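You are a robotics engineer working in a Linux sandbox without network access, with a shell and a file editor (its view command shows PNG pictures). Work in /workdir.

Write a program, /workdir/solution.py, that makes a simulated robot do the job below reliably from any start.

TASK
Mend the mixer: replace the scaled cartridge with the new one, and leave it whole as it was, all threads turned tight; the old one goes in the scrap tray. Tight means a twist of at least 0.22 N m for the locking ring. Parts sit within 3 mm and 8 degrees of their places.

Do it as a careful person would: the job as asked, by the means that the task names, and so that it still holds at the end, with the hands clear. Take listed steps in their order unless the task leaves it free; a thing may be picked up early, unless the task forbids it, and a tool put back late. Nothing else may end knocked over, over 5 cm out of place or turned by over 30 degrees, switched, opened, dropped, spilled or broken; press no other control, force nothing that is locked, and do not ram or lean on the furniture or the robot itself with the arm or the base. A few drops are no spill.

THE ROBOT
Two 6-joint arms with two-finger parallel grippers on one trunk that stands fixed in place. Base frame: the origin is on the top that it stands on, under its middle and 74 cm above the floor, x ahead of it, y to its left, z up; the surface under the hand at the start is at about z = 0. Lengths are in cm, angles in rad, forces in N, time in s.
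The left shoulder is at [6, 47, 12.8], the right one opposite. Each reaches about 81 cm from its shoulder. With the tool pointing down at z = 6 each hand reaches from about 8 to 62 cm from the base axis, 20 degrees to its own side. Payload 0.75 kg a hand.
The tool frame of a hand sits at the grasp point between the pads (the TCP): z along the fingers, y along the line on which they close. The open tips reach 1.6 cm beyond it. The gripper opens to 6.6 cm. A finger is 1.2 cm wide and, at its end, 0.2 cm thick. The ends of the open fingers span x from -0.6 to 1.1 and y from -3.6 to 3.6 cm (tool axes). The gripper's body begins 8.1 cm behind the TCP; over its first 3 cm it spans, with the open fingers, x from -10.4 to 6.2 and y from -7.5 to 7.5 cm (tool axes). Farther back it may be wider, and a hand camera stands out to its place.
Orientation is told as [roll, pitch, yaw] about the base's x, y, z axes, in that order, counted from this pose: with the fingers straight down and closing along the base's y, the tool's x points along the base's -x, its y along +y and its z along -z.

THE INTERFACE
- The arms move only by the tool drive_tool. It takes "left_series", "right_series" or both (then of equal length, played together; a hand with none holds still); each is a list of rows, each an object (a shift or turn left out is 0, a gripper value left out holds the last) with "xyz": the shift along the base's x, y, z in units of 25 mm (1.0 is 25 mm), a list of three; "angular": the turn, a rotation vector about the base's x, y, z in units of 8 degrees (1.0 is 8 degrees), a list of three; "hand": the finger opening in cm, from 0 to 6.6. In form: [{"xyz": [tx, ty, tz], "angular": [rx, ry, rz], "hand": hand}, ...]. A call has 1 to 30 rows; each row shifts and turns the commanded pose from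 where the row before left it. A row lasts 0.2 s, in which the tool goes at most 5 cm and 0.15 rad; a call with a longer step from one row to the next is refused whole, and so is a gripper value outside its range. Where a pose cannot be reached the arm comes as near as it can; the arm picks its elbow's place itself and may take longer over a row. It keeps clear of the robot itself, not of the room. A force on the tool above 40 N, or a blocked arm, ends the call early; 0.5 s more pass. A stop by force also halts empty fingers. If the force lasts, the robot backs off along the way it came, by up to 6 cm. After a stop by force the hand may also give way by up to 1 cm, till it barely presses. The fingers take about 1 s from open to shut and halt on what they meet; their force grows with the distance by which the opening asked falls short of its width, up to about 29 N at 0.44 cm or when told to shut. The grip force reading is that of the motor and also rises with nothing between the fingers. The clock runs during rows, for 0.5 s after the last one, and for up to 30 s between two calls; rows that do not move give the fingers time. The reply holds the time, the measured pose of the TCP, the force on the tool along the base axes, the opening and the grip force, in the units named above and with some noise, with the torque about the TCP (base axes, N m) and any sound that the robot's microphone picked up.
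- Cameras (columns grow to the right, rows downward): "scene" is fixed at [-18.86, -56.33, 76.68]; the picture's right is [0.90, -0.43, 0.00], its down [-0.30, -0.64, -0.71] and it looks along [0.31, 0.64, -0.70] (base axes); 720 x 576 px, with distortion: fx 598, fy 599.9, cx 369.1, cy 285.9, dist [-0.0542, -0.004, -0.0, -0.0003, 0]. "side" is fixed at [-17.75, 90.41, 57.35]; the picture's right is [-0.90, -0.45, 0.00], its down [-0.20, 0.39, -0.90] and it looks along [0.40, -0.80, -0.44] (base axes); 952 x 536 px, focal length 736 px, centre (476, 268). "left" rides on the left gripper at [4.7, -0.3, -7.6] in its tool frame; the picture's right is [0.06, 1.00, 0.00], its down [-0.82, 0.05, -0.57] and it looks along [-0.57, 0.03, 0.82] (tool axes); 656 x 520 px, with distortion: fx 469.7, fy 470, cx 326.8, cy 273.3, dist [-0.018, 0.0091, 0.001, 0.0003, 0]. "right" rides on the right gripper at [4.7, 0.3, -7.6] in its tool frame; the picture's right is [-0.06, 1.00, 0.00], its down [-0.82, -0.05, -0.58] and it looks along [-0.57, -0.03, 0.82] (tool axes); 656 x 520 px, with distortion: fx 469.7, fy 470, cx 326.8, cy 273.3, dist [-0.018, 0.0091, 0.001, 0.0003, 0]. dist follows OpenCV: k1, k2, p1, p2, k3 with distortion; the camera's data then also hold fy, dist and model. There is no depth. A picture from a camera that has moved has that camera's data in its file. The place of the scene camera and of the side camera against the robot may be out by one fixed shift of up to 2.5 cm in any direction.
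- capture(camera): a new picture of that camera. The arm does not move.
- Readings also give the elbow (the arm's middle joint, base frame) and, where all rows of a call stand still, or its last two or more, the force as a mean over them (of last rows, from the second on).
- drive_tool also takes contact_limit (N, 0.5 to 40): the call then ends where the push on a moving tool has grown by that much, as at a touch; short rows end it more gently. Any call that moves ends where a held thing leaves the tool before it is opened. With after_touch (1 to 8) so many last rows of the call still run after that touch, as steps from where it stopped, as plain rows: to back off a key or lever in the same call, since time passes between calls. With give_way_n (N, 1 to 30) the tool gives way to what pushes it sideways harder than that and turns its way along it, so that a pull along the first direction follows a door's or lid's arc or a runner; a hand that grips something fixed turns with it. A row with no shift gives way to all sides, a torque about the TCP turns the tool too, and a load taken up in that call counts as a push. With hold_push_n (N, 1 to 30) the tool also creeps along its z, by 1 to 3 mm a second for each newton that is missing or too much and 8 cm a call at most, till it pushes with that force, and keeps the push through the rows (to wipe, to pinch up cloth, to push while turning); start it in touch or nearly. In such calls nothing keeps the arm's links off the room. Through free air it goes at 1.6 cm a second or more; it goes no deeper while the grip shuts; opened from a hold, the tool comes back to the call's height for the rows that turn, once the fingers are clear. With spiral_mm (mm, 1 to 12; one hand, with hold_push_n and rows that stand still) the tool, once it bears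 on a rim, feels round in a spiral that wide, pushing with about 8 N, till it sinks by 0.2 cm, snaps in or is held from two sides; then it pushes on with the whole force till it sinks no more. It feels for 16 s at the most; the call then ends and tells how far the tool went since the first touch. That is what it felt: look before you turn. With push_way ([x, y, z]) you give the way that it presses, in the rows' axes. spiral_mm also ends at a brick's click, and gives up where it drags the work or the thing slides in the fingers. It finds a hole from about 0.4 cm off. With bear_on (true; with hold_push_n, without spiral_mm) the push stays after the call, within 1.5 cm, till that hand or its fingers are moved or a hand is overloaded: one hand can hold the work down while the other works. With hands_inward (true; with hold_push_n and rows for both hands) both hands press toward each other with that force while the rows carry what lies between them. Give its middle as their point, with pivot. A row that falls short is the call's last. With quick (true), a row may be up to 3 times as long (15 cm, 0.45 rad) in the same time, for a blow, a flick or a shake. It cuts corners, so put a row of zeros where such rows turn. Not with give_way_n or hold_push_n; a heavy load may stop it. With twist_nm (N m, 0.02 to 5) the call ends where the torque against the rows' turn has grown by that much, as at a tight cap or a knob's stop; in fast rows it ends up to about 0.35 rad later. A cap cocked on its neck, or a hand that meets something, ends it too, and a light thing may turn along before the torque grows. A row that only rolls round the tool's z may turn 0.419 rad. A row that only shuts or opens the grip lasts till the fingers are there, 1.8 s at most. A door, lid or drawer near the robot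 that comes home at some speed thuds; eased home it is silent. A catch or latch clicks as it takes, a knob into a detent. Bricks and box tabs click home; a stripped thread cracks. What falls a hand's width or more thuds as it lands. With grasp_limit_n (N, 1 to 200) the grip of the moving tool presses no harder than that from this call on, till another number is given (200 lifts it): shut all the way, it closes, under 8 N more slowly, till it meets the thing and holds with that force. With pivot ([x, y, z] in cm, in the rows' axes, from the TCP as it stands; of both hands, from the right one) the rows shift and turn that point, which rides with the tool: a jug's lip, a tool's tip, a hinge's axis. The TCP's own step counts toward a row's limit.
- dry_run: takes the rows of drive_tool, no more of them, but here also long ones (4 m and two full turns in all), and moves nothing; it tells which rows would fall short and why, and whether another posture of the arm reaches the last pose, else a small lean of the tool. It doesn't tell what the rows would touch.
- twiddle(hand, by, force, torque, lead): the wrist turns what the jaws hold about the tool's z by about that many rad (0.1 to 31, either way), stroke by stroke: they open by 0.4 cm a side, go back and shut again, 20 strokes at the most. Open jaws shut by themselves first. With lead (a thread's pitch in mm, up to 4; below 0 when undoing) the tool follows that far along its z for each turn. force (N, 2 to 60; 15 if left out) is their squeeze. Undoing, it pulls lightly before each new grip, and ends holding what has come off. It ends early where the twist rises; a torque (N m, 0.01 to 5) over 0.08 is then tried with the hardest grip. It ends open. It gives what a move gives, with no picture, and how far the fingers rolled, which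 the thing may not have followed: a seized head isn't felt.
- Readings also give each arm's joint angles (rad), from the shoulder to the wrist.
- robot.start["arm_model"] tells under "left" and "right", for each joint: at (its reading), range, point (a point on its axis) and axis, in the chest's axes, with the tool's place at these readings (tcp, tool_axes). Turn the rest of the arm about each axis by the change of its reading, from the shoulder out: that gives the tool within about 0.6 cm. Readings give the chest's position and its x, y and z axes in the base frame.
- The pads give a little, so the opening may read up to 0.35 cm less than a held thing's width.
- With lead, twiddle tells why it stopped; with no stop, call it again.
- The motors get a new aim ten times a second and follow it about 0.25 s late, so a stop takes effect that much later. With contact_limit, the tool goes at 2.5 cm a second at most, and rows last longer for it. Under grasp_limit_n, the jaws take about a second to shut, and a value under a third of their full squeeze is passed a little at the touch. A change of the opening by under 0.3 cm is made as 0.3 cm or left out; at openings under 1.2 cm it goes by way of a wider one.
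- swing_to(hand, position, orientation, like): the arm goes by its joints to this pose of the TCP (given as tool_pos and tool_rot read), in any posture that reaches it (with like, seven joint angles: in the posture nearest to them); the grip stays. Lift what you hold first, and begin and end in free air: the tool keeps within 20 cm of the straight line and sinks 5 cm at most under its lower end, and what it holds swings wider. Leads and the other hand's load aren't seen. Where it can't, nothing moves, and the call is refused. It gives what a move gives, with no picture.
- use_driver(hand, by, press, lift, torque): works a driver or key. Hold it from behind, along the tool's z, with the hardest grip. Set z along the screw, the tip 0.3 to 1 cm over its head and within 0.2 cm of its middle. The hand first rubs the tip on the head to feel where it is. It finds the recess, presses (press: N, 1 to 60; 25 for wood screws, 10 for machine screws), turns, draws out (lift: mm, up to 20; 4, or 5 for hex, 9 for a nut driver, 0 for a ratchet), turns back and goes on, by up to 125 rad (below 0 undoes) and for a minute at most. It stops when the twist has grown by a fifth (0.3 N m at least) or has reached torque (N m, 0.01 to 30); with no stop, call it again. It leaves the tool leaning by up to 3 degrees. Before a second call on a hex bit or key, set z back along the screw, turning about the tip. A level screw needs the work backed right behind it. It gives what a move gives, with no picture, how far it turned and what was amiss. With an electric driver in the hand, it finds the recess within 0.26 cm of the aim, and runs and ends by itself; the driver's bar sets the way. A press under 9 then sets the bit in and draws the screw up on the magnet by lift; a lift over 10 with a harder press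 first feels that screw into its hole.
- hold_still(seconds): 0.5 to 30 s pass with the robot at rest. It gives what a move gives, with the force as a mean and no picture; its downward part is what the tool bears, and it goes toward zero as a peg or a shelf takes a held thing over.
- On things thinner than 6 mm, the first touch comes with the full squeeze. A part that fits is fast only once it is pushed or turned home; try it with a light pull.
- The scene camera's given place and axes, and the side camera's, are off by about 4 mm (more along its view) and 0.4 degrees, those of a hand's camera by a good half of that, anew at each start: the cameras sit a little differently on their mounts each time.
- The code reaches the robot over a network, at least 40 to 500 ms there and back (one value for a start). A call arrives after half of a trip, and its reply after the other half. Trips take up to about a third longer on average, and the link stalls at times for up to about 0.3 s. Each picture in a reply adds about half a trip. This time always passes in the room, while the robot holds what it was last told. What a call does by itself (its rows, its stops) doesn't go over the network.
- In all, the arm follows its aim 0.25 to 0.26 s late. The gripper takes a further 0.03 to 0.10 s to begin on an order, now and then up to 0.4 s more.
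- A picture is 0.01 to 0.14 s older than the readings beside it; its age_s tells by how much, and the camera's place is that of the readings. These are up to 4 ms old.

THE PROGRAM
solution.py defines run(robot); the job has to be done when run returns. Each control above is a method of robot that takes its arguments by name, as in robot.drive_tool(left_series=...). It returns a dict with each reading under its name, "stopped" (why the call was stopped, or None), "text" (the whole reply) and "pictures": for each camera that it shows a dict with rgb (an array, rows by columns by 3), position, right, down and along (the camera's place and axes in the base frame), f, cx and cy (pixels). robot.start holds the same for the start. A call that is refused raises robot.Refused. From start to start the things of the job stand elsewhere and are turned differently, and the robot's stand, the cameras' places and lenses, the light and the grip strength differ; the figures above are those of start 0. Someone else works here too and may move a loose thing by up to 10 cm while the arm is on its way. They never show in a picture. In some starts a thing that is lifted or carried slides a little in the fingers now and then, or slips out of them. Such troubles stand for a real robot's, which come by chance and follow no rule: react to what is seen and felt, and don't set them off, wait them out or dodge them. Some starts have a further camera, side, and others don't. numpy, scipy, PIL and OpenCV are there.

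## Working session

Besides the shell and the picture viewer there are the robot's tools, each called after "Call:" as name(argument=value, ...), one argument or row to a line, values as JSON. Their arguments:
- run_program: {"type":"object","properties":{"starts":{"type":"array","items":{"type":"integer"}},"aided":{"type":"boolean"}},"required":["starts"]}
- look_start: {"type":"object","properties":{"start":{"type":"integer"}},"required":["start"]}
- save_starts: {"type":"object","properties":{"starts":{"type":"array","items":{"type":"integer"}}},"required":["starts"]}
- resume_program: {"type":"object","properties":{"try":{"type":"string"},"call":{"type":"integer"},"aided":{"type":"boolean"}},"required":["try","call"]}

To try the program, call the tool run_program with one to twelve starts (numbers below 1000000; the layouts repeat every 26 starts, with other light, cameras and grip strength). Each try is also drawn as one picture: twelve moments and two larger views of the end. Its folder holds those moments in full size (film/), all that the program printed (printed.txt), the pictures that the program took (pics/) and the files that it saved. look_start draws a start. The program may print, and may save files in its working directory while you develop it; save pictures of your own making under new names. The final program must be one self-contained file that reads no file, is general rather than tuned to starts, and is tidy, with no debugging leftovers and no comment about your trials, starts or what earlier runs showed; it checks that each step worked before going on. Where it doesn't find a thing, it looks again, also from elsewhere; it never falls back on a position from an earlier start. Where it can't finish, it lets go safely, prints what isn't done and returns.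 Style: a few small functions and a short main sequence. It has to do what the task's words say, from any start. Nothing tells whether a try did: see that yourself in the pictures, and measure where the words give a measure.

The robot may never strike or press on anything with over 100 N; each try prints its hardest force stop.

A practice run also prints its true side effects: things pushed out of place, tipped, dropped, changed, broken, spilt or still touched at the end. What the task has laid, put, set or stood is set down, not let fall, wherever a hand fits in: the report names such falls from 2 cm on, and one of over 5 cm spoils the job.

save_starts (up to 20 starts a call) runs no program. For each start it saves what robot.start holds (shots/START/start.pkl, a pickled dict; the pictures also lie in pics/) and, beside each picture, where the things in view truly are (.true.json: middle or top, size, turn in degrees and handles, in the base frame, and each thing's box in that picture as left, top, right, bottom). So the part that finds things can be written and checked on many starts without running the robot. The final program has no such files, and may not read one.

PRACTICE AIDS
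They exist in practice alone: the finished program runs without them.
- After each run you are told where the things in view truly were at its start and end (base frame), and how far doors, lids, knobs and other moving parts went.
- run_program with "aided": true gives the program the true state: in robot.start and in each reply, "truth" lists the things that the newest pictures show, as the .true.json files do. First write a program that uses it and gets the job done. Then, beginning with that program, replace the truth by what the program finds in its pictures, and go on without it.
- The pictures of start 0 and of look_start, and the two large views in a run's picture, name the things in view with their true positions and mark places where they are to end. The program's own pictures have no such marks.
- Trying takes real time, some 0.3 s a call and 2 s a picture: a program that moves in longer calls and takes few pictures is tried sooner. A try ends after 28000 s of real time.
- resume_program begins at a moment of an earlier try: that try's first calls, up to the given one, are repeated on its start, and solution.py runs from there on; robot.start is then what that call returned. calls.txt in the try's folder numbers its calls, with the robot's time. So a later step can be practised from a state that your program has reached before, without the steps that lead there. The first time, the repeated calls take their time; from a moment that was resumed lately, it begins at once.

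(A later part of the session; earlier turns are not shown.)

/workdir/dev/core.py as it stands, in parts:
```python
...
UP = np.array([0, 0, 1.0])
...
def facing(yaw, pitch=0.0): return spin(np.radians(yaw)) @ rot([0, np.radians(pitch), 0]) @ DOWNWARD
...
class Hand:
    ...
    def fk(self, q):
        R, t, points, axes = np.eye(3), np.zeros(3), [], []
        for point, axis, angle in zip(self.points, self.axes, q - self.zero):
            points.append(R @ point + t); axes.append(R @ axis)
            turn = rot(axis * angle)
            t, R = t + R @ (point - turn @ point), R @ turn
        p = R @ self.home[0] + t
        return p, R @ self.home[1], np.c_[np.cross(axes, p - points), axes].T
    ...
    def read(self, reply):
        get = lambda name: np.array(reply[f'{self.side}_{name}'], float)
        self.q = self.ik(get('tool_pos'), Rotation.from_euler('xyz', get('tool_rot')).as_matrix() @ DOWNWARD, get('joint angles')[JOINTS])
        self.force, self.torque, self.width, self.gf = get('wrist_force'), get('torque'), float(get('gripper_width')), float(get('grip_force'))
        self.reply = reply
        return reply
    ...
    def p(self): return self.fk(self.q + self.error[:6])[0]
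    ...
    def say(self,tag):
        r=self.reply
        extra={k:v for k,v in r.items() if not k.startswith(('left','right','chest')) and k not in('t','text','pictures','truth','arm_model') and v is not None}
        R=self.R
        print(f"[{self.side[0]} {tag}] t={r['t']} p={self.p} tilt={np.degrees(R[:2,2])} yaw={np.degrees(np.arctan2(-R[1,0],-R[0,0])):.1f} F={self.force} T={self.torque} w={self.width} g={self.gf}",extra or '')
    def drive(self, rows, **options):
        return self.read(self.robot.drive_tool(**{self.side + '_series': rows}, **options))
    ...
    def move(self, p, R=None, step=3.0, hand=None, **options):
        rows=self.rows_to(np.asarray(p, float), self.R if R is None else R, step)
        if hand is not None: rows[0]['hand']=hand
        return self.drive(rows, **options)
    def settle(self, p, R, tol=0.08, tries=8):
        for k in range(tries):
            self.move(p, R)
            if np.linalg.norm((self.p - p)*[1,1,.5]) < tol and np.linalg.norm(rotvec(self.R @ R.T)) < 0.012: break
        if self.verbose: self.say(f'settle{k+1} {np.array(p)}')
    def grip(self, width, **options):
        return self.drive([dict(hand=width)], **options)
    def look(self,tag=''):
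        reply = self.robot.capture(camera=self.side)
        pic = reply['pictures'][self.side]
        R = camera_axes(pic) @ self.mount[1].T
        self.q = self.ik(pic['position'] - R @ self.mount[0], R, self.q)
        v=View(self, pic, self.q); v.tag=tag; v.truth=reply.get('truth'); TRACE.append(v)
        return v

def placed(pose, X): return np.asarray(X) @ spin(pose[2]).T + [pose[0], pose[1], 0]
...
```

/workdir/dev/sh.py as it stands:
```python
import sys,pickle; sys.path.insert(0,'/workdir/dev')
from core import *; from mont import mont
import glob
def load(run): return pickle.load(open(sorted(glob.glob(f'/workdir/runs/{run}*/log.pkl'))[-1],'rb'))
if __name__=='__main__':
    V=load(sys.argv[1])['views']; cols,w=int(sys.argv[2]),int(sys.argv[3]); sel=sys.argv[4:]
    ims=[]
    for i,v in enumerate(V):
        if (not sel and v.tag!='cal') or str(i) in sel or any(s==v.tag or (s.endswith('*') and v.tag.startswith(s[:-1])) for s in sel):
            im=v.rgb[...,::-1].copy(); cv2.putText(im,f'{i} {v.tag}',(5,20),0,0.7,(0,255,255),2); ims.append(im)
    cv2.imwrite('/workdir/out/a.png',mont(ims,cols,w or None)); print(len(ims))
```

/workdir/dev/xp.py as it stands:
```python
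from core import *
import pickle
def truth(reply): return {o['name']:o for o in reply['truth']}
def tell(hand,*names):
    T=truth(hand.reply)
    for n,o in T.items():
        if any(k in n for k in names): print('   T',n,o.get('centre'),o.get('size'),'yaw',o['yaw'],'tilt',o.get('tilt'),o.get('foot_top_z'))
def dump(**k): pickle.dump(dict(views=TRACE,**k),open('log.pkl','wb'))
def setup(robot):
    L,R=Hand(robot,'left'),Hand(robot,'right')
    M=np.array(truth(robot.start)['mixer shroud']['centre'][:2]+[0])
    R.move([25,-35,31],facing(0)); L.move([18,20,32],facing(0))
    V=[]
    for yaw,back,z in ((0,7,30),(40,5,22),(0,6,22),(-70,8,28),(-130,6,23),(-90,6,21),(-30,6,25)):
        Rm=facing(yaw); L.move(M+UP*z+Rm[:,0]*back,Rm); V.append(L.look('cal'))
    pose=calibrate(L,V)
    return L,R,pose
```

View /workdir/out/a.png

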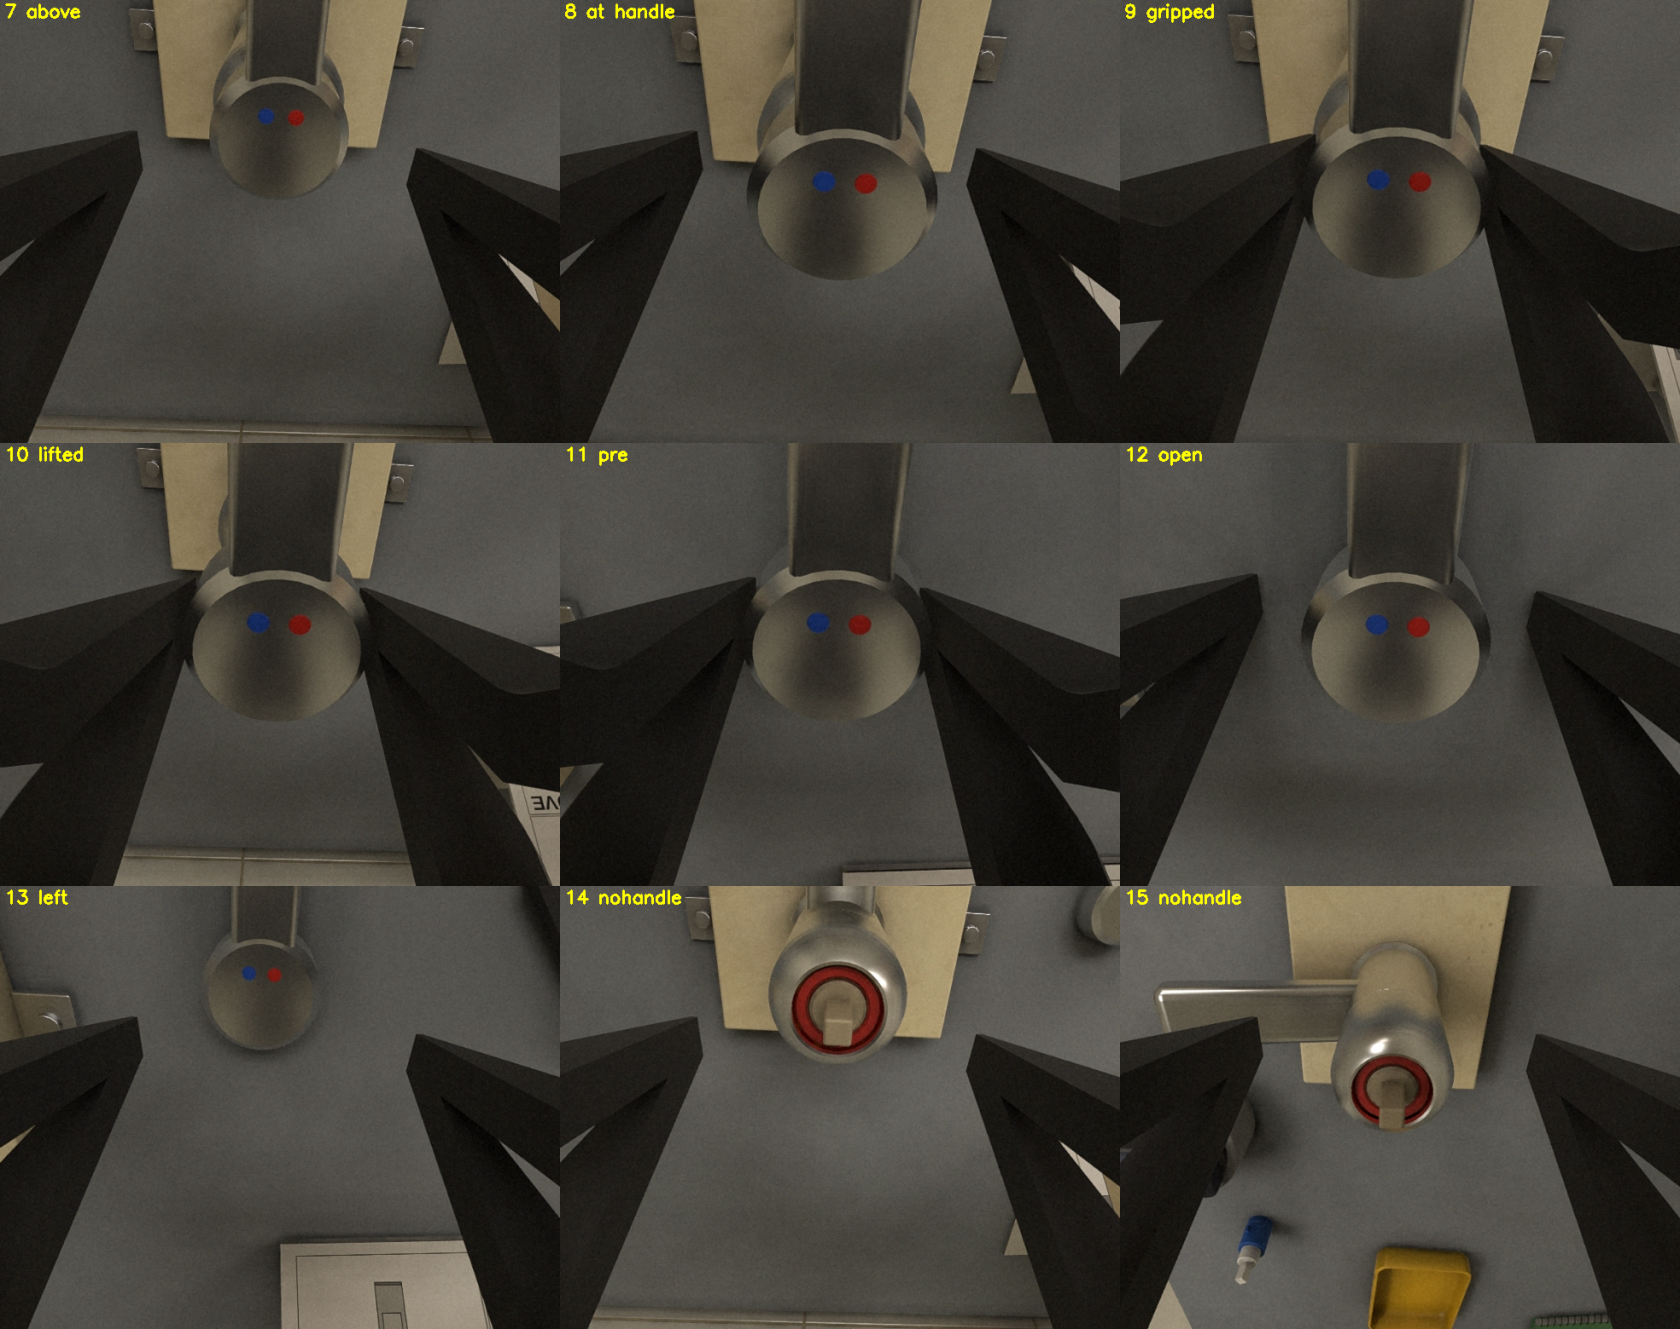

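```bash
cd /workdir; head -32 runs/005_start2/printed.txt | cut -c1-220
python3 - <<'E'
import re
s=open('dev/core.py').read()
s=s.replace("extra={k:v for k,v in r.items() if not k.startswith(('left','right','chest')) and","extra={k:str(v)[:200] for k,v in r.items() if not k.startswith(('left','right','chest','stopped in')) and")
open('dev/core.py','w').write(s)
E
cat >> dev/xp.py <<'E'
def quiet():
    import sys; sys.stdout=open('out.txt','w',buffering=1)
def takeoff(L,M,F,z,S,zs,name,width=6.6,pre=None):
    L.move(M+UP*21,F,hand=width); L.settle(M+UP*(z+2),F); L.settle(M+UP*z,F); L.look(name+' at')
    if pre: pre()
    L.grip(0); L.say('grip'); L.look(name+' grip')
    for k in range(5):
        L.drive([dict(xyz=[0,0,.15])]*1); L.say('pull'); tell(L,name)
    L.move(M+UP*(z+4),F,step=.5)
    L.settle(M+UP*(z+7.5),F); L.look(name+' lift'); tell(L,name)
    L.move(S+UP*(z+7.5),F); L.settle(S+UP*(zs+1.5),F)
    L.drive([dict(xyz=[0,0,-.1])]*14,contact_limit=8); L.say('down'); tell(L,name)
    L.grip(6.6); L.move(S+UP*(zs+6)+F[:,0]*2,F); L.look(name+' left');tell(L,name)
    L.move(S+UP*23,F)
def views(L,M,z,name):
    for yaw,back in ((0,1),(-90,2)):
        Rm=facing(yaw); L.move(M+UP*z+Rm[:,0]*back,Rm); L.look(name)
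E
cat > solution.py <<'E'
import sys; sys.path.insert(0,'/workdir/dev')
from xp import *
def run(robot):
  quiet()
  try:
    L,R,pose=setup(robot); M=placed(pose,[0,0,0]); F=facing(np.degrees(pose[2]))
    takeoff(L,M,F,17.2,M+[-2,17,0],1.9,'handle')
    takeoff(L,M,F,13.6,M+[12,4,0],2.8,'shroud')
    views(L,M,18.5,'noshroud')
    takeoff(L,M,F,15.7,M+[12,-4,0],1.7,'limiter',4.0)
    views(L,M,18.5,'nolimiter')
    L.move(M+UP*21,F); L.settle(M+UP*15.5,F); L.settle(M+UP*13.6,F); L.look('ring at')
    for k in range(4):
        r=L.read(robot.twiddle(hand='left',by=-8,force=25,lead=-1.5)); L.say('tw'); print(r['text'][-400:]); tell(L,'ring'); L.look('tw')
        if L.width<4.0: break
  finally: dump(pose=pose,L=L,R=R)
E
```

```text
calib [ 0.    0.16 -0.64  0.15  2.52  2.22] [-0.13  0.    0.21] [-0.07 -0.19 -0.04] [15.3  11.75] 0.36 337 0.1 0.31
[l settle6 [15.3  11.75 21.  ]] t=25.2 p=[15.31 11.77 20.94] tilt=[-0.21  0.15] yaw=0.3 F=[-0.4  0.  -2. ] T=[-0.12  0.04  0.07] w=6.6 g=0.0 
[l settle8 [15.3  11.75 17.2 ]] t=31.6 p=[15.33 11.71 17.2 ] tilt=[-0.04  0.03] yaw=0.3 F=[ 1.1 -6.2  0.6] T=[-0.09 -0.09 -0.03] w=6.6 g=0.0 
[l grip] t=33.4 p=[15.34 11.82 17.25] tilt=[-0.04  0.03] yaw=0.4 F=[ 1.5 -5.8  0.7] T=[ 0.2  -0.01 -0.12] w=3.9 g=30.0 
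[l pull] t=34.2 p=[15.33 11.86 17.25] tilt=[-0.04  0.08] yaw=0.4 F=[ 0.9 -3.6 -2.6] T=[-0.11 -0.05 -0.07] w=3.9 g=30.3 {'heard': 'pop'}
   T mixer shroud [16.0, 12.0, 13.0] [4.6, 4.6, 4.4] yaw -90.0 tilt 0 [10.8, 15.2]
   T mixer handle [13.0, 12.0, 16.5] [4.0, 10.0, 2.3] yaw -90.0 tilt 0 [15.3, 17.6]
[l pull] t=35.0 p=[15.34 11.87 17.46] tilt=[-0.04  0.03] yaw=0.5 F=[ 0.4 -1.7 -5.3] T=[-0.12 -0.1  -0.09] w=3.9 g=29.5 
   T mixer shroud [16.0, 12.0, 13.0] [4.6, 4.6, 4.4] yaw -90.0 tilt 0 [10.8, 15.2]
   T mixer handle [13.0, 12.0, 16.7] [4.0, 10.0, 2.3] yaw -90.0 tilt 0 [15.5, 17.8]
[l pull] t=35.8 p=[15.34 11.87 17.68] tilt=[-0.04  0.09] yaw=0.5 F=[-1.2 -1.3 -6.3] T=[-0.17 -0.08 -0.1 ] w=3.9 g=29.6 
   T mixer shroud [16.0, 12.0, 13.0] [4.6, 4.6, 4.4] yaw -90.0 tilt 0 [10.8, 15.2]
   T mixer handle [13.0, 12.0, 16.9] [4.0, 10.0, 2.3] yaw -90.0 tilt 0 [15.7, 18.0]
[l pull] t=36.5 p=[15.33 11.85 18.1 ] tilt=[-0.15  0.2 ] yaw=0.5 F=[ 0.8 -1.  -4.9] T=[-0.13 -0.06  0.  ] w=3.9 g=30.3 
   T mixer shroud [16.0, 12.0, 13.0] [4.6, 4.6, 4.4] yaw -90.0 tilt 0 [10.8, 15.2]
   T mixer handle [13.0, 12.0, 17.3] [4.0, 10.0, 2.3] yaw -90.0 tilt 0 [16.1, 18.5]
[l pull] t=37.3 p=[15.29 11.87 18.3 ] tilt=[-0.26  0.32] yaw=0.5 F=[-0.1 -1.6 -6.4] T=[-0.16 -0.07  0.06] w=3.9 g=29.7 
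   T mixer shroud [16.0, 12.0, 13.0] [4.6, 4.6, 4.4] yaw -90.0 tilt 0 [10.8, 15.2]
   T mixer handle [13.0, 12.0, 17.5] [4.0, 10.0, 2.3] yaw -90.0 tilt 0 [16.3, 18.7]
[l pull] t=38.1 p=[15.26 11.95 18.61] tilt=[-0.31  0.61] yaw=0.5 F=[-0.2 -0.7 -5. ] T=[-0.09 -0.02  0.05] w=3.9 g=29.4 
   T mixer shroud [16.0, 12.0, 13.0] [4.6, 4.6, 4.4] yaw -90.0 tilt 0 [10.8, 15.2]
   T mixer handle [12.9, 12.1, 17.8] [4.0, 10.0, 2.3] yaw -90.0 tilt 1 [16.6, 19.0]
[l pull] t=38.9 p=[15.29 12.   18.91] tilt=[-0.3   0.84] yaw=0.5 F=[-0.2 -0.4 -4.8] T=[-0.15 -0.04  0.05] w=3.9 g=30.0 
   T mixer shroud [16.0, 12.0, 13.0] [4.6, 4.6, 4.4] yaw -90.0 tilt 0 [10.8, 15.2]
   T mixer handle [12.9, 12.2, 18.1] [4.0, 10.0, 2.3] yaw -90.0 tilt 1 [16.9, 19.3]
[l pull] t=39.7 p=[15.27 12.   19.19] tilt=[-0.3   0.84] yaw=0.5 F=[ 0.2 -0.4 -4.8] T=[-0.14 -0.03  0.06] w=3.9 g=30.0 
   T mixer shroud [16.0, 12.0, 13.0] [4.6, 4.6, 4.4] yaw -90.0 tilt 0 [10.8, 15.2]
   T mixer handle [12.9, 12.2, 18.4] [4.0, 10.0, 2.3] yaw -90.0 tilt 1 [17.2, 19.6]
[l settle8 [15.3  11.75 23.  ]] t=46.0 p=[15.27 11.79 22.96] tilt=[-0.04  0.31] yaw=0.1 F=[-2.3  8.1 -5.1] T=[0.11 0.02 0.11] w=3.9 g=29.6 
   T new cartridge [3.5, -13.3, 3.3] [2.5, 2.8, 6.6] yaw -155.0 tilt 0 [0.0, 6.6]
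   T mixer shroud [16.0, 12.0, 13.0] [4.6, 4.6, 4.4] yaw -90.0 tilt 0 [10.8, 15.2]
   T mixer handle [13.0, 12.0, 22.2] [4.0, 10.0, 2.3] yaw -90.0 tilt 0 [21.0, 23.3]
```

Call:
run_program(
  starts=[2],
  aided=true,
)

```text
start 2: the program ran to its end; ended at 198 s after 168 calls; force stops 0; side effects: mx ring is still touched; picture: runs/006_start2/film.png
truly, at the start (base frame, cm): new cartridge middle [3.5, -13.3, 3.3], turned -155.0 degrees; mixer shroud middle [16.0, 12.0, 13.0], turned -90.0 degrees; mixer handle middle [13.0, 12.0, 16.5], turned -90.0 degrees; scrap top [20.0, -23.0, 0.4], turned -94.0 degrees; notebook middle [47.0, -36.0, 0.7], turned -82.0 degrees; mixer leaflet middle [36.4, 51.8, 13.3], turned -85.0 degrees; scrap tray middle [20.0, -23.0, 1.4], turned -94.0 degrees
truly, at the end (base frame, cm): new cartridge middle [3.5, -13.3, 3.3], turned -155.0 degrees; heat limiter middle [28.1, 7.4, 0.5], turned -90.0 degrees; locking ring middle [16.0, 12.0, 12.6], turned -31.0 degrees; mixer shroud middle [28.1, 15.6, 2.2], turned -90.0 degrees; mixer handle middle [11.1, 28.4, 1.2], turned -91.0 degrees; scaled cartridge middle [15.8, 12.0, 13.5], turned -90.0 degrees; scrap top [20.0, -23.0, 0.4], turned -94.0 degrees; scrap tray middle [20.0, -23.0, 1.4], turned -94.0 degrees; notebook middle [47.0, -36.0, 0.7], turned -82.0 degrees; marker pen middle [49.0, -21.0, 0.9], turned -15.0 degrees; mixer leaflet middle [36.4, 51.8, 13.3], turned -85.0 degrees
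```

```bash
cd /workdir; tail -n +22 runs/006*/out.txt | cut -c1-330; python3 dev/sh.py 006 4 480 'shroud*' noshroud 'limiter*' nolimiter 'ring*' tw
```

```text
[l settle8 [15.31 11.75 13.6 ]] t=71.7 p=[15.28 11.92 13.76] tilt=[-0.12  0.12] yaw=0.3 F=[-2.   3.5 -3.3] T=[-0.05 -0.08 -0.03] w=6.6 g=0.1 
[l grip] t=73.4 p=[15.32 11.87 13.78] tilt=[-0.06  0.06] yaw=0.5 F=[-0.3 -0.2 -0.7] T=[0.1  0.05 0.04] w=4.42 g=29.6 {'heard': 'pop'}
[l pull] t=74.3 p=[15.3  11.88 13.93] tilt=[-0.06  0.06] yaw=0.5 F=[-1.7  1.7 -2.2] T=[-0.09 -0.04  0.03] w=4.42 g=30.3 
   T mixer shroud [16.0, 12.0, 13.2] [4.6, 4.6, 4.4] yaw -90.0 tilt 0 [11.0, 15.4]
[l pull] t=75.1 p=[15.3  11.9  14.18] tilt=[-0.17  0.35] yaw=0.4 F=[-0.8  0.9 -5. ] T=[-0.08 -0.05  0.07] w=4.42 g=29.8 
   T mixer shroud [16.0, 12.1, 13.4] [4.6, 4.6, 4.4] yaw -90.0 tilt 0 [11.2, 15.6]
[l pull] t=75.8 p=[15.29 11.91 14.48] tilt=[-0.16  0.52] yaw=0.5 F=[-0.8 -0.1 -4.9] T=[-0.09 -0.02  0.09] w=4.42 g=29.6 
   T mixer shroud [16.0, 12.1, 13.7] [4.6, 4.6, 4.4] yaw -90.0 tilt 0 [11.5, 15.9]
[l pull] t=76.6 p=[15.31 11.84 14.85] tilt=[-0.16  0.52] yaw=0.5 F=[-1.1 -0.9 -4.7] T=[-0.08 -0.03  0.07] w=4.42 g=29.4 
   T mixer shroud [16.0, 12.0, 14.1] [4.6, 4.6, 4.4] yaw -90.0 tilt 0 [11.9, 16.3]
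[l pull] t=77.4 p=[15.29 11.94 15.16] tilt=[-0.22  0.47] yaw=0.5 F=[-0.6 -0.4 -5. ] T=[-0.11 -0.05  0.05] w=4.42 g=29.5 
   T mixer shroud [16.0, 12.1, 14.4] [4.6, 4.6, 4.4] yaw -90.0 tilt 0 [12.2, 16.6]
[l settle1 [15.31 11.75 21.1 ]] t=80.0 p=[15.33 11.74 21.13] tilt=[-0.02 -0.23] yaw=0.4 F=[-0.5 -0.4 -4.7] T=[-0.13  0.08  0.04] w=4.42 g=29.7 
   T mixer shroud [16.1, 11.9, 20.4] [4.6, 4.6, 4.4] yaw -90.0 tilt 0 [18.2, 22.6]
[l settle8 [27.31 15.75  4.3 ]] t=88.9 p=[27.19 15.84  4.21] tilt=[-0.24  0.42] yaw=0.5 F=[-0.2 -0.4 -4.1] T=[-0.05 -0.16  0.05] w=4.42 g=29.8 
[l down] t=91.7 p=[27.5  15.43  3.01] tilt=[ 0.57 -1.03] yaw=0.6 F=[-1.8  0.9  1.3] T=[ 0.02 -0.08  0.03] w=4.42 g=30.0 {'stopped': "stopped in row 11 (left hand): the force on the tool changed by as much as was asked; the commanded pose now lies on the row's line, as far along as the tool got"}
   T mixer shroud [28.1, 15.6, 2.2] [4.6, 4.6, 4.4] yaw -90.0 tilt 1 [0.0, 4.5]
   T mixer shroud [28.1, 15.6, 2.2] [4.6, 4.6, 4.4] yaw -90.0 tilt 0 [0.0, 4.4]
[l settle5 [15.31 11.75 17.7 ]] t=108.2 p=[15.36 11.75 17.62] tilt=[-0.19  0.18] yaw=0.2 F=[ 2.6 -3.6  1.5] T=[ 0.08  0.11 -0.1 ] w=4.0 g=0.1 
[l settle2 [15.31 11.75 15.7 ]] t=109.8 p=[15.28 11.69 15.68] tilt=[ 0.22 -0.17] yaw=0.4 F=[-0.3  0.2  3.7] T=[ 0.1  -0.07 -0.01] w=4.0 g=0.1 
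[l grip] t=111.0 p=[15.29 11.76 15.69] tilt=[0.23 0.06] yaw=0.4 F=[ 1.6 -0.5  6.9] T=[ 0.02  0.15 -0.08] w=2.55 g=29.7 
[l pull] t=111.9 p=[15.27 11.8  15.7 ] tilt=[0.24 0.17] yaw=0.4 F=[0.3 2.6 0. ] T=[-0.15  0.06 -0.09] w=2.55 g=29.8 
   T heat limiter [16.0, 12.0, 14.4] [2.6, 2.6, 0.9] yaw -91.0 tilt 0 [14.0, 14.9]
[l pull] t=112.7 p=[15.23 11.87 15.76] tilt=[0.25 0.46] yaw=0.4 F=[ 0.1  3.3 -4. ] T=[-0.2  -0.01 -0.03] w=2.55 g=30.2 
   T heat limiter [16.0, 12.1, 14.5] [2.6, 2.6, 0.9] yaw -91.0 tilt 0 [14.0, 15.0]
[l pull] t=113.4 p=[15.25 11.87 16.  ] tilt=[0.25 0.57] yaw=0.4 F=[ 0.   1.5 -4.6] T=[-0.23 -0.02 -0.05] w=2.55 g=30.6 
   T heat limiter [16.0, 12.1, 14.7] [2.6, 2.6, 0.9] yaw -91.0 tilt 1 [14.3, 15.2]
[l pull] t=114.2 p=[15.25 11.88 16.35] tilt=[0.14 0.75] yaw=0.5 F=[-0.1  2.2 -5.4] T=[-0.14  0.    0.  ] w=2.55 g=29.6 
   T heat limiter [16.0, 12.1, 15.1] [2.6, 2.6, 0.9] yaw -91.0 tilt 1 [14.6, 15.5]
[l pull] t=115.0 p=[15.23 11.94 16.62] tilt=[0.03 1.04] yaw=0.4 F=[ 0.1  3.2 -3.4] T=[-0.1   0.01  0.03] w=2.55 g=30.1 
   T heat limiter [15.9, 12.1, 15.4] [2.6, 2.6, 0.9] yaw -91.0 tilt 1 [14.9, 15.8]
[l settle5 [15.31 11.75 23.2 ]] t=121.0 p=[15.35 11.78 23.22] tilt=[ 0.21 -0.18] yaw=0.4 F=[ 2.2 -5.   1.7] T=[-0.09  0.07 -0.09] w=2.55 g=30.5 
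   T heat limiter [16.1, 11.9, 22.0] [2.6, 2.6, 0.9] yaw -91.0 tilt 0 [21.5, 22.4]
[l settle6 [27.31  7.75  3.2 ]] t=128.4 p=[27.29  7.82  3.15] tilt=[-0.33  0.14] yaw=0.6 F=[-4.   7.6  0.3] T=[ 0.08 -0.04 -0.03] w=2.55 g=29.4 
[l down] t=131.0 p=[27.46  7.32  1.71] tilt=[ 0.22 -0.79] yaw=0.4 F=[0.5 0.2 2.3] T=[ 0.12  0.09 -0.04] w=2.55 g=30.1 {'stopped': "stopped in row 10 (left hand): the force on the tool changed by as much as was asked; the commanded pose now lies on the row's line, as far along as the tool got"}
   T heat limiter [28.1, 7.4, 0.5] [2.6, 2.6, 0.9] yaw -91.0 tilt 1 [0.0, 0.9]
   T heat limiter [28.1, 7.4, 0.5] [2.6, 2.6, 0.9] yaw -90.0 tilt 0 [0.0, 0.9]
[l settle8 [15.31 11.75 15.5 ]] t=150.1 p=[15.12 11.83 15.41] tilt=[-0.42  0.13] yaw=0.2 F=[ 0.4 -2.9 -1.5] T=[-0.09 -0.07 -0.07] w=6.55 g=0.0 
[l settle8 [15.31 11.75 13.6 ]] t=156.5 p=[15.32 11.7  13.6 ] tilt=[0.1  0.05] yaw=0.0 F=[-1.5  4.2  0.2] T=[0.1  0.08 0.06] w=6.55 g=0.1 
[l tw] t=191.6 p=[15.56 11.63 12.47] tilt=[-0.75  0.2 ] yaw=102.5 F=[-1.3 -0.7  3.2] T=[ 0.05 -0.22  0.06] w=4.22 g=24.0 {'stopped': 'the grip shut on nothing', 'fingers rolled': '-1.047', 'strokes': '1'}
5, -0.2, -0.3]
right_mean force: [0.05, 0.04, 0.14]
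right_torque: [0.01, -0.01, 0.0]
right_gripper_width: 6.6
right_grip_force: 0.1
right_joint angles: [0.572, -0.403, 0.0, 1.698, -0.01, 1.85, 0.574]
right_elbow: [0.71, -50.41, 42.7]
chest position: [0.02, 0.0, 12.79]
chest axes: [[1.0, 0.0, 0.0], [0.0, 1.0, 0.0], [0.0, 0.0, 1.0]]
fingers rolled: -1.047
strokes: 1
stopped: the grip shut on nothing
   T locking ring [16.0, 12.0, 12.6] [3.9, 3.9, 2.8] yaw -31.0 tilt 0 [11.2, 14.0]
[l tw] t=193.7 p=[15.56 11.63 12.47] tilt=[-0.74  0.14] yaw=102.5 F=[ 0.6 -3.8  4. ] T=[ 0.19 -0.26  0.1 ] w=4.22 g=30.3 {'stopped': 'the jaws are shut, and hold nothing', 'fingers rolled': '0.0', 'strokes': '0'}
-0.4]
right_mean force: [0.27, 0.13, 0.08]
right_torque: [-0.04, 0.01, 0.02]
right_gripper_width: 6.6
right_grip_force: 0.1
right_joint angles: [0.572, -0.403, 0.0, 1.698, -0.01, 1.85, 0.574]
right_elbow: [0.71, -50.41, 42.7]
chest position: [0.02, 0.0, 12.79]
chest axes: [[1.0, 0.0, 0.0], [0.0, 1.0, 0.0], [0.0, 0.0, 1.0]]
fingers rolled: 0.0
strokes: 0
stopped: the jaws are shut, and hold nothing
   T locking ring [16.0, 12.0, 12.6] [3.9, 3.9, 2.8] yaw -31.0 tilt 0 [11.2, 14.0]
[l tw] t=195.9 p=[15.56 11.63 12.47] tilt=[-0.74  0.14] yaw=102.5 F=[ 0.9 -0.4  0.7] T=[-0.19  0.18 -0.04] w=4.22 g=30.1 {'stopped': 'the jaws are shut, and hold nothing', 'fingers rolled': '0.0', 'strokes': '0'}
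, 0.2]
right_mean force: [0.31, -0.02, -0.02]
right_torque: [0.0, 0.0, 0.08]
right_gripper_width: 6.6
right_grip_force: 0.1
right_joint angles: [0.572, -0.403, 0.0, 1.698, -0.01, 1.85, 0.574]
right_elbow: [0.71, -50.41, 42.7]
chest position: [0.02, 0.0, 12.79]
chest axes: [[1.0, 0.0, 0.0], [0.0, 1.0, 0.0], [0.0, 0.0, 1.0]]
fingers rolled: 0.0
strokes: 0
stopped: the jaws are shut, and hold nothing
   T locking ring [16.0, 12.0, 12.6] [3.9, 3.9, 2.8] yaw -31.0 tilt 0 [11.2, 14.0]
[l tw] t=198.1 p=[15.56 11.63 12.47] tilt=[-0.74  0.14] yaw=102.5 F=[-0.3 -3.1  4.4] T=[ 0.17 -0.14  0.03] w=4.22 g=30.4 {'stopped': 'the jaws are shut, and hold nothing', 'fingers rolled': '0.0', 'strokes': '0'}
 0.3]
right_mean force: [0.08, -0.06, -0.2]
right_torque: [0.04, 0.0, -0.01]
right_gripper_width: 6.6
right_grip_force: 0.1
right_joint angles: [0.572, -0.403, 0.0, 1.698, -0.01, 1.85, 0.574]
right_elbow: [0.71, -50.41, 42.7]
chest position: [0.02, 0.0, 12.79]
chest axes: [[1.0, 0.0, 0.0], [0.0, 1.0, 0.0], [0.0, 0.0, 1.0]]
fingers rolled: 0.0
strokes: 0
stopped: the jaws are shut, and hold nothing
   T locking ring [16.0, 12.0, 12.6] [3.9, 3.9, 2.8] yaw -31.0 tilt 0 [11.2, 14.0]
17
```

View /workdir/out/a.png

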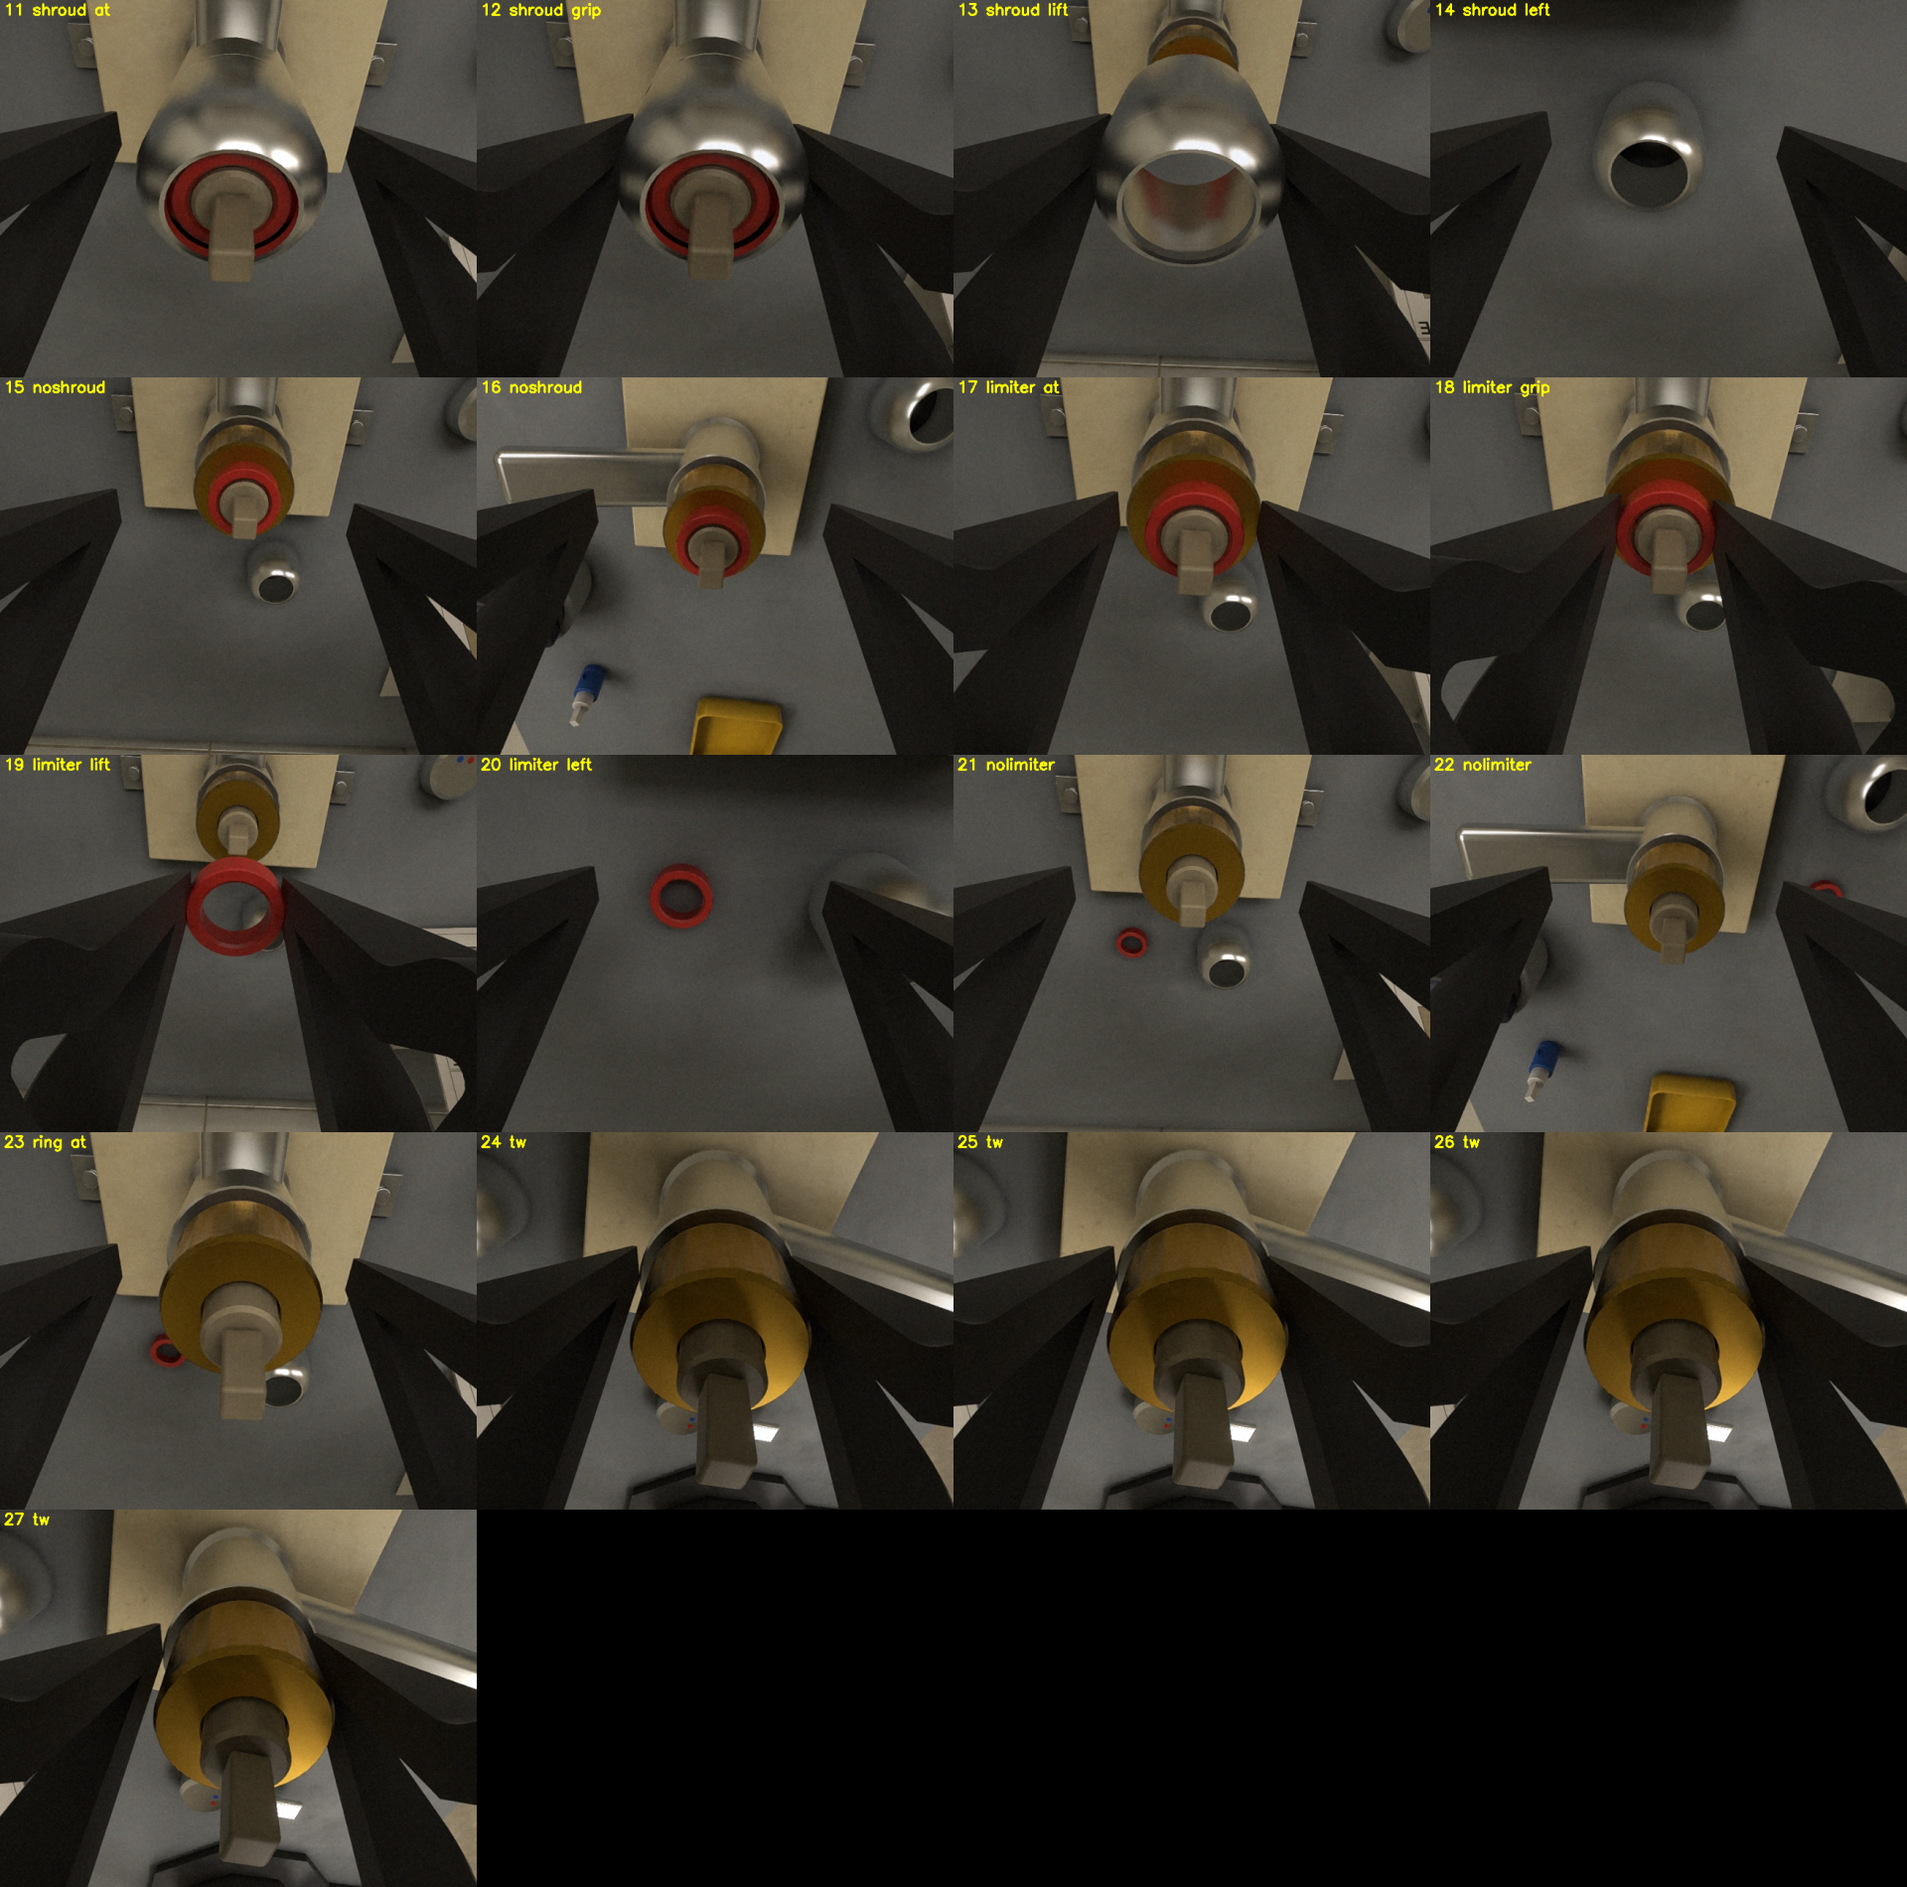

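```bash
cd /workdir; grep -n twiddle -B3 runs/006*/calls.txt | head -5
cat >> dev/xp.py <<'E'
def resume(robot,run):
    import glob
    d=pickle.load(open(sorted(glob.glob(f'/workdir/runs/{run}*/log.pkl'))[-1],'rb')); L,R=d['L'],d['R']
    r=robot.hold_still(seconds=0.5)
    for h in (L,R): h.robot=robot; h.read(r)
    return L,R,d['pose']
def roll(L,angle,dz=0,step=.3,**k):
    n=int(np.ceil(abs(angle)/step)); z=L.fk(L.q)[1][:,2]
    return L.drive([dict(xyz=list(-z*dz/n/2.5),angular=list(-z*np.degrees(angle)/n/8))]*n,**k)
E
cat > solution.py <<'E'
import sys; sys.path.insert(0,'/workdir/dev')
from xp import *
def run(robot):
  quiet()
  try:
    L,R,pose=resume(robot,'006'); M=placed(pose,[0,0,0]); F=facing(np.degrees(pose[2]))
    z=13.6
    for s in range(3):
        roll(L,np.radians(-220)-np.arctan2(-L.R[1,0],-L.R[0,0])); L.settle(M+UP*z,facing(-220)); L.grip(0); L.say('grip')
        for k in range(4):
            roll(L,np.radians(75),0.04); L.say('roll'); tell(L,'ring')
        L.look('turned'); z=L.p[2]
        L.drive([dict(xyz=[0,0,.1])]*3); L.say('pull'); tell(L,'ring','scaled')
        if L.p[2]>z+.3: break
        L.move(M+UP*z); L.grip(5.5)
  finally: dump(pose=pose,L=L,R=R)
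E
```

```text
158-158 155.7 s drive_tool
159-159 156.5 s drive_tool
160-160 156.6 s capture
161:161 191.6 s twiddle
162-162 191.6 s capture
```

Call:
resume_program(
  try="006_start2",
  call=160,
  aided=true,
)

```text
start 2: the program ran to its end; ended at 212 s after 44 calls; force stops 0; side effects: none; picture: runs/007_start2/film.png
truly, at the start (base frame, cm): new cartridge middle [3.5, -13.3, 3.3], turned -155.0 degrees; mixer shroud middle [16.0, 12.0, 13.0], turned -90.0 degrees; mixer handle middle [13.0, 12.0, 16.5], turned -90.0 degrees; scrap top [20.0, -23.0, 0.4], turned -94.0 degrees; notebook middle [47.0, -36.0, 0.7], turned -82.0 degrees; mixer leaflet middle [36.4, 51.8, 13.3], turned -85.0 degrees; scrap tray middle [20.0, -23.0, 1.4], turned -94.0 degrees
truly, at the end (base frame, cm): new cartridge middle [3.5, -13.3, 3.3], turned -155.0 degrees; heat limiter middle [28.1, 7.4, 0.5], turned -90.0 degrees; locking ring middle [16.0, 12.0, 12.9], turned 82.0 degrees; mixer shroud middle [28.1, 15.6, 2.2], turned -90.0 degrees; mixer handle middle [11.1, 28.4, 1.2], turned -91.0 degrees; scaled cartridge middle [15.8, 12.0, 13.5], turned -90.0 degrees; scrap top [20.0, -23.0, 0.4], turned -94.0 degrees; scrap tray middle [20.0, -23.0, 1.4], turned -94.0 degrees; notebook middle [47.0, -36.0, 0.7], turned -82.0 degrees; marker pen middle [49.0, -21.0, 0.9], turned -15.0 degrees; mixer leaflet middle [36.4, 51.8, 13.3], turned -85.0 degrees
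```

```bash
cd /workdir; ls runs; cat runs/007*/out.txt | cut -c1-200; python3 dev/sh.py 007 3 480
```

```text
002_start0
003_start0
003_start2
003_start8
004_start2
004_start8
005_start2
006_start2
007_start2
[l settle3 [15.31 11.75 13.6 ]] t=163.2 p=[15.35 11.79 13.59] tilt=[-0.34 -0.09] yaw=139.9 F=[ 2.1 -7.8  0.4] T=[ 0.01 -0.08  0.08] w=6.55 g=0.0 
[l grip] t=164.4 p=[15.37 11.77 13.55] tilt=[-0.13 -0.28] yaw=139.8 F=[ 1.2 -8.5  1.2] T=[ 0.33 -0.16  0.12] w=3.88 g=30.5 
[l roll] t=166.0 p=[15.37 11.88 13.6 ] tilt=[0.48 0.23] yaw=-145.5 F=[ 0.2  0.4 -4.4] T=[-0.14  0.15 -0.1 ] w=3.88 g=30.8 
   T locking ring [16.0, 12.0, 12.6] [3.9, 3.9, 2.8] yaw -15.0 tilt 0 [11.2, 14.0]
[l roll] t=167.5 p=[15.3  11.87 13.65] tilt=[0.6 1.4] yaw=-70.4 F=[-0.2  2.1 -2.1] T=[-0.34  0.24 -0.16] w=3.88 g=30.1 
   T locking ring [16.0, 12.0, 12.6] [3.9, 3.9, 2.8] yaw 60.0 tilt 0 [11.2, 14.0]
[l roll] t=169.1 p=[15.19 11.78 13.71] tilt=[0.83 2.44] yaw=4.5 F=[-0.6  3.  -2.3] T=[-0.42  0.13 -0.11] w=3.9 g=29.7 
   T locking ring [16.0, 12.0, 12.7] [3.9, 3.9, 2.8] yaw 136.0 tilt 0 [11.3, 14.1]
[l roll] t=170.7 p=[15.26 11.7  13.83] tilt=[1.12 3.24] yaw=79.3 F=[-1.5  1.  -8. ] T=[-0.28  0.37 -0.1 ] w=3.88 g=30.1 
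   T locking ring [16.0, 12.0, 12.7] [3.9, 3.9, 2.8] yaw -149.0 tilt 0 [11.3, 14.1]
[l pull] t=171.9 p=[15.26 11.7  13.84] tilt=[1.12 3.54] yaw=79.5 F=[  0.6  -0.6 -16.8] T=[-0.51  0.08 -0.09] w=3.88 g=30.3 
   T locking ring [16.0, 12.0, 12.7] [3.9, 3.9, 2.8] yaw -149.0 tilt 0 [11.3, 14.1]
   T scaled cartridge [15.8, 12.0, 13.5] [2.5, 2.8, 6.6] yaw -90.0 tilt 0 [10.2, 16.8]
[l settle2 [15.31 11.75 13.83]] t=179.5 p=[15.29 11.79 13.91] tilt=[-0.06 -0.2 ] yaw=139.6 F=[ 1.1 -6.1  1.1] T=[0.15 0.   0.08] w=5.47 g=0.0 
[l grip] t=181.0 p=[15.32 11.84 13.9 ] tilt=[-0.22 -0.21] yaw=139.7 F=[ 0.8 -6.5  1.2] T=[ 0.34 -0.2   0.07] w=3.9 g=29.3 
[l roll] t=182.7 p=[15.31 11.84 13.92] tilt=[0.96 0.25] yaw=-145.6 F=[ 0.3  1.8 -0.7] T=[-0.34  0.07 -0.11] w=3.88 g=29.4 
   T locking ring [16.0, 12.0, 12.7] [3.9, 3.9, 2.8] yaw -75.0 tilt 0 [11.3, 14.1]
[l roll] t=184.2 p=[15.26 11.83 13.99] tilt=[0.91 0.76] yaw=-70.9 F=[ 1.3  1.9 -0.4] T=[-0.28  0.27 -0.13] w=3.88 g=29.1 
   T locking ring [16.0, 12.0, 12.8] [3.9, 3.9, 2.8] yaw -1.0 tilt 0 [11.4, 14.2]
[l roll] t=185.8 p=[15.24 11.78 14.04] tilt=[1.02 1.8 ] yaw=3.7 F=[-0.3  4.1 -2.4] T=[-0.68 -0.08 -0.12] w=3.88 g=29.4 
   T locking ring [16.0, 12.0, 12.8] [3.9, 3.9, 2.8] yaw 73.0 tilt 0 [11.4, 14.2]
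[l roll] t=187.3 p=[15.27 11.79 14.14] tilt=[1.28 2.37] yaw=79.0 F=[-0.6  1.7 -5.2] T=[-0.25  0.23 -0.14] w=3.88 g=28.8 
   T locking ring [16.0, 12.0, 12.8] [3.9, 3.9, 2.8] yaw 147.0 tilt 0 [11.4, 14.2]
[l pull] t=188.6 p=[15.27 11.77 14.16] tilt=[1.18 3.23] yaw=79.3 F=[ -0.8   1.3 -16.2] T=[-0.46 -0.04 -0.07] w=3.88 g=29.4 
   T locking ring [16.0, 12.0, 12.8] [3.9, 3.9, 2.8] yaw 147.0 tilt 0 [11.4, 14.2]
   T scaled cartridge [15.8, 12.0, 13.5] [2.5, 2.8, 6.6] yaw -90.0 tilt 0 [10.2, 16.8]
[l settle8 [15.31 11.75 14.16]] t=200.7 p=[15.45 11.62 14.14] tilt=[-0.01 -0.07] yaw=140.1 F=[ 1.5 -2.   0.3] T=[0.09 0.06 0.02] w=5.47 g=0.0 
[l grip] t=202.3 p=[15.52 11.65 14.12] tilt=[0.48 0.03] yaw=139.9 F=[ 2.5 -2.6 -0.2] T=[ 0.05  0.01 -0.12] w=3.88 g=30.4 
[l roll] t=203.9 p=[15.52 12.   14.13] tilt=[1.75 1.3 ] yaw=-145.3 F=[0.2 4.8 0.6] T=[ 0.19  0.21 -0.11] w=3.88 g=29.6 
   T locking ring [16.0, 12.0, 12.9] [3.9, 3.9, 2.8] yaw -139.0 tilt 0 [11.5, 14.3]
[l roll] t=205.4 p=[15.15 12.06 14.13] tilt=[2.41 2.93] yaw=-70.1 F=[-1.6 10.5 -2.4] T=[-0.22  0.6  -0.15] w=3.9 g=30.0 
   T locking ring [16.0, 12.0, 12.9] [3.9, 3.9, 2.8] yaw -66.0 tilt 0 [11.5, 14.3]
[l roll] t=207.0 p=[14.92 11.71 14.2 ] tilt=[3.54 4.67] yaw=4.1 F=[-1.5  7.1 -4.4] T=[-0.6   0.06 -0.12] w=3.92 g=29.9 
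   T locking ring [16.0, 12.0, 12.9] [3.9, 3.9, 2.8] yaw 10.0 tilt 0 [11.5, 14.3]
[l roll] t=208.6 p=[15.17 11.52 14.43] tilt=[4.4  5.88] yaw=79.5 F=[ 0.2  4.3 -4.1] T=[-0.01  0.56 -0.16] w=3.9 g=30.0 
   T locking ring [16.0, 12.0, 12.9] [3.9, 3.9, 2.8] yaw 82.0 tilt 0 [11.5, 14.4]
[l pull] t=209.8 p=[15.17 11.51 14.45] tilt=[4.31 6.44] yaw=79.8 F=[  0.    0.9 -14.9] T=[-0.28  0.25 -0.17] w=3.9 g=29.9 
   T locking ring [16.0, 12.0, 12.9] [3.9, 3.9, 2.8] yaw 82.0 tilt 0 [11.5, 14.4]
   T scaled cartridge [15.8, 12.0, 13.5] [2.5, 2.8, 6.6] yaw -90.0 tilt 0 [10.2, 16.8]
3
```

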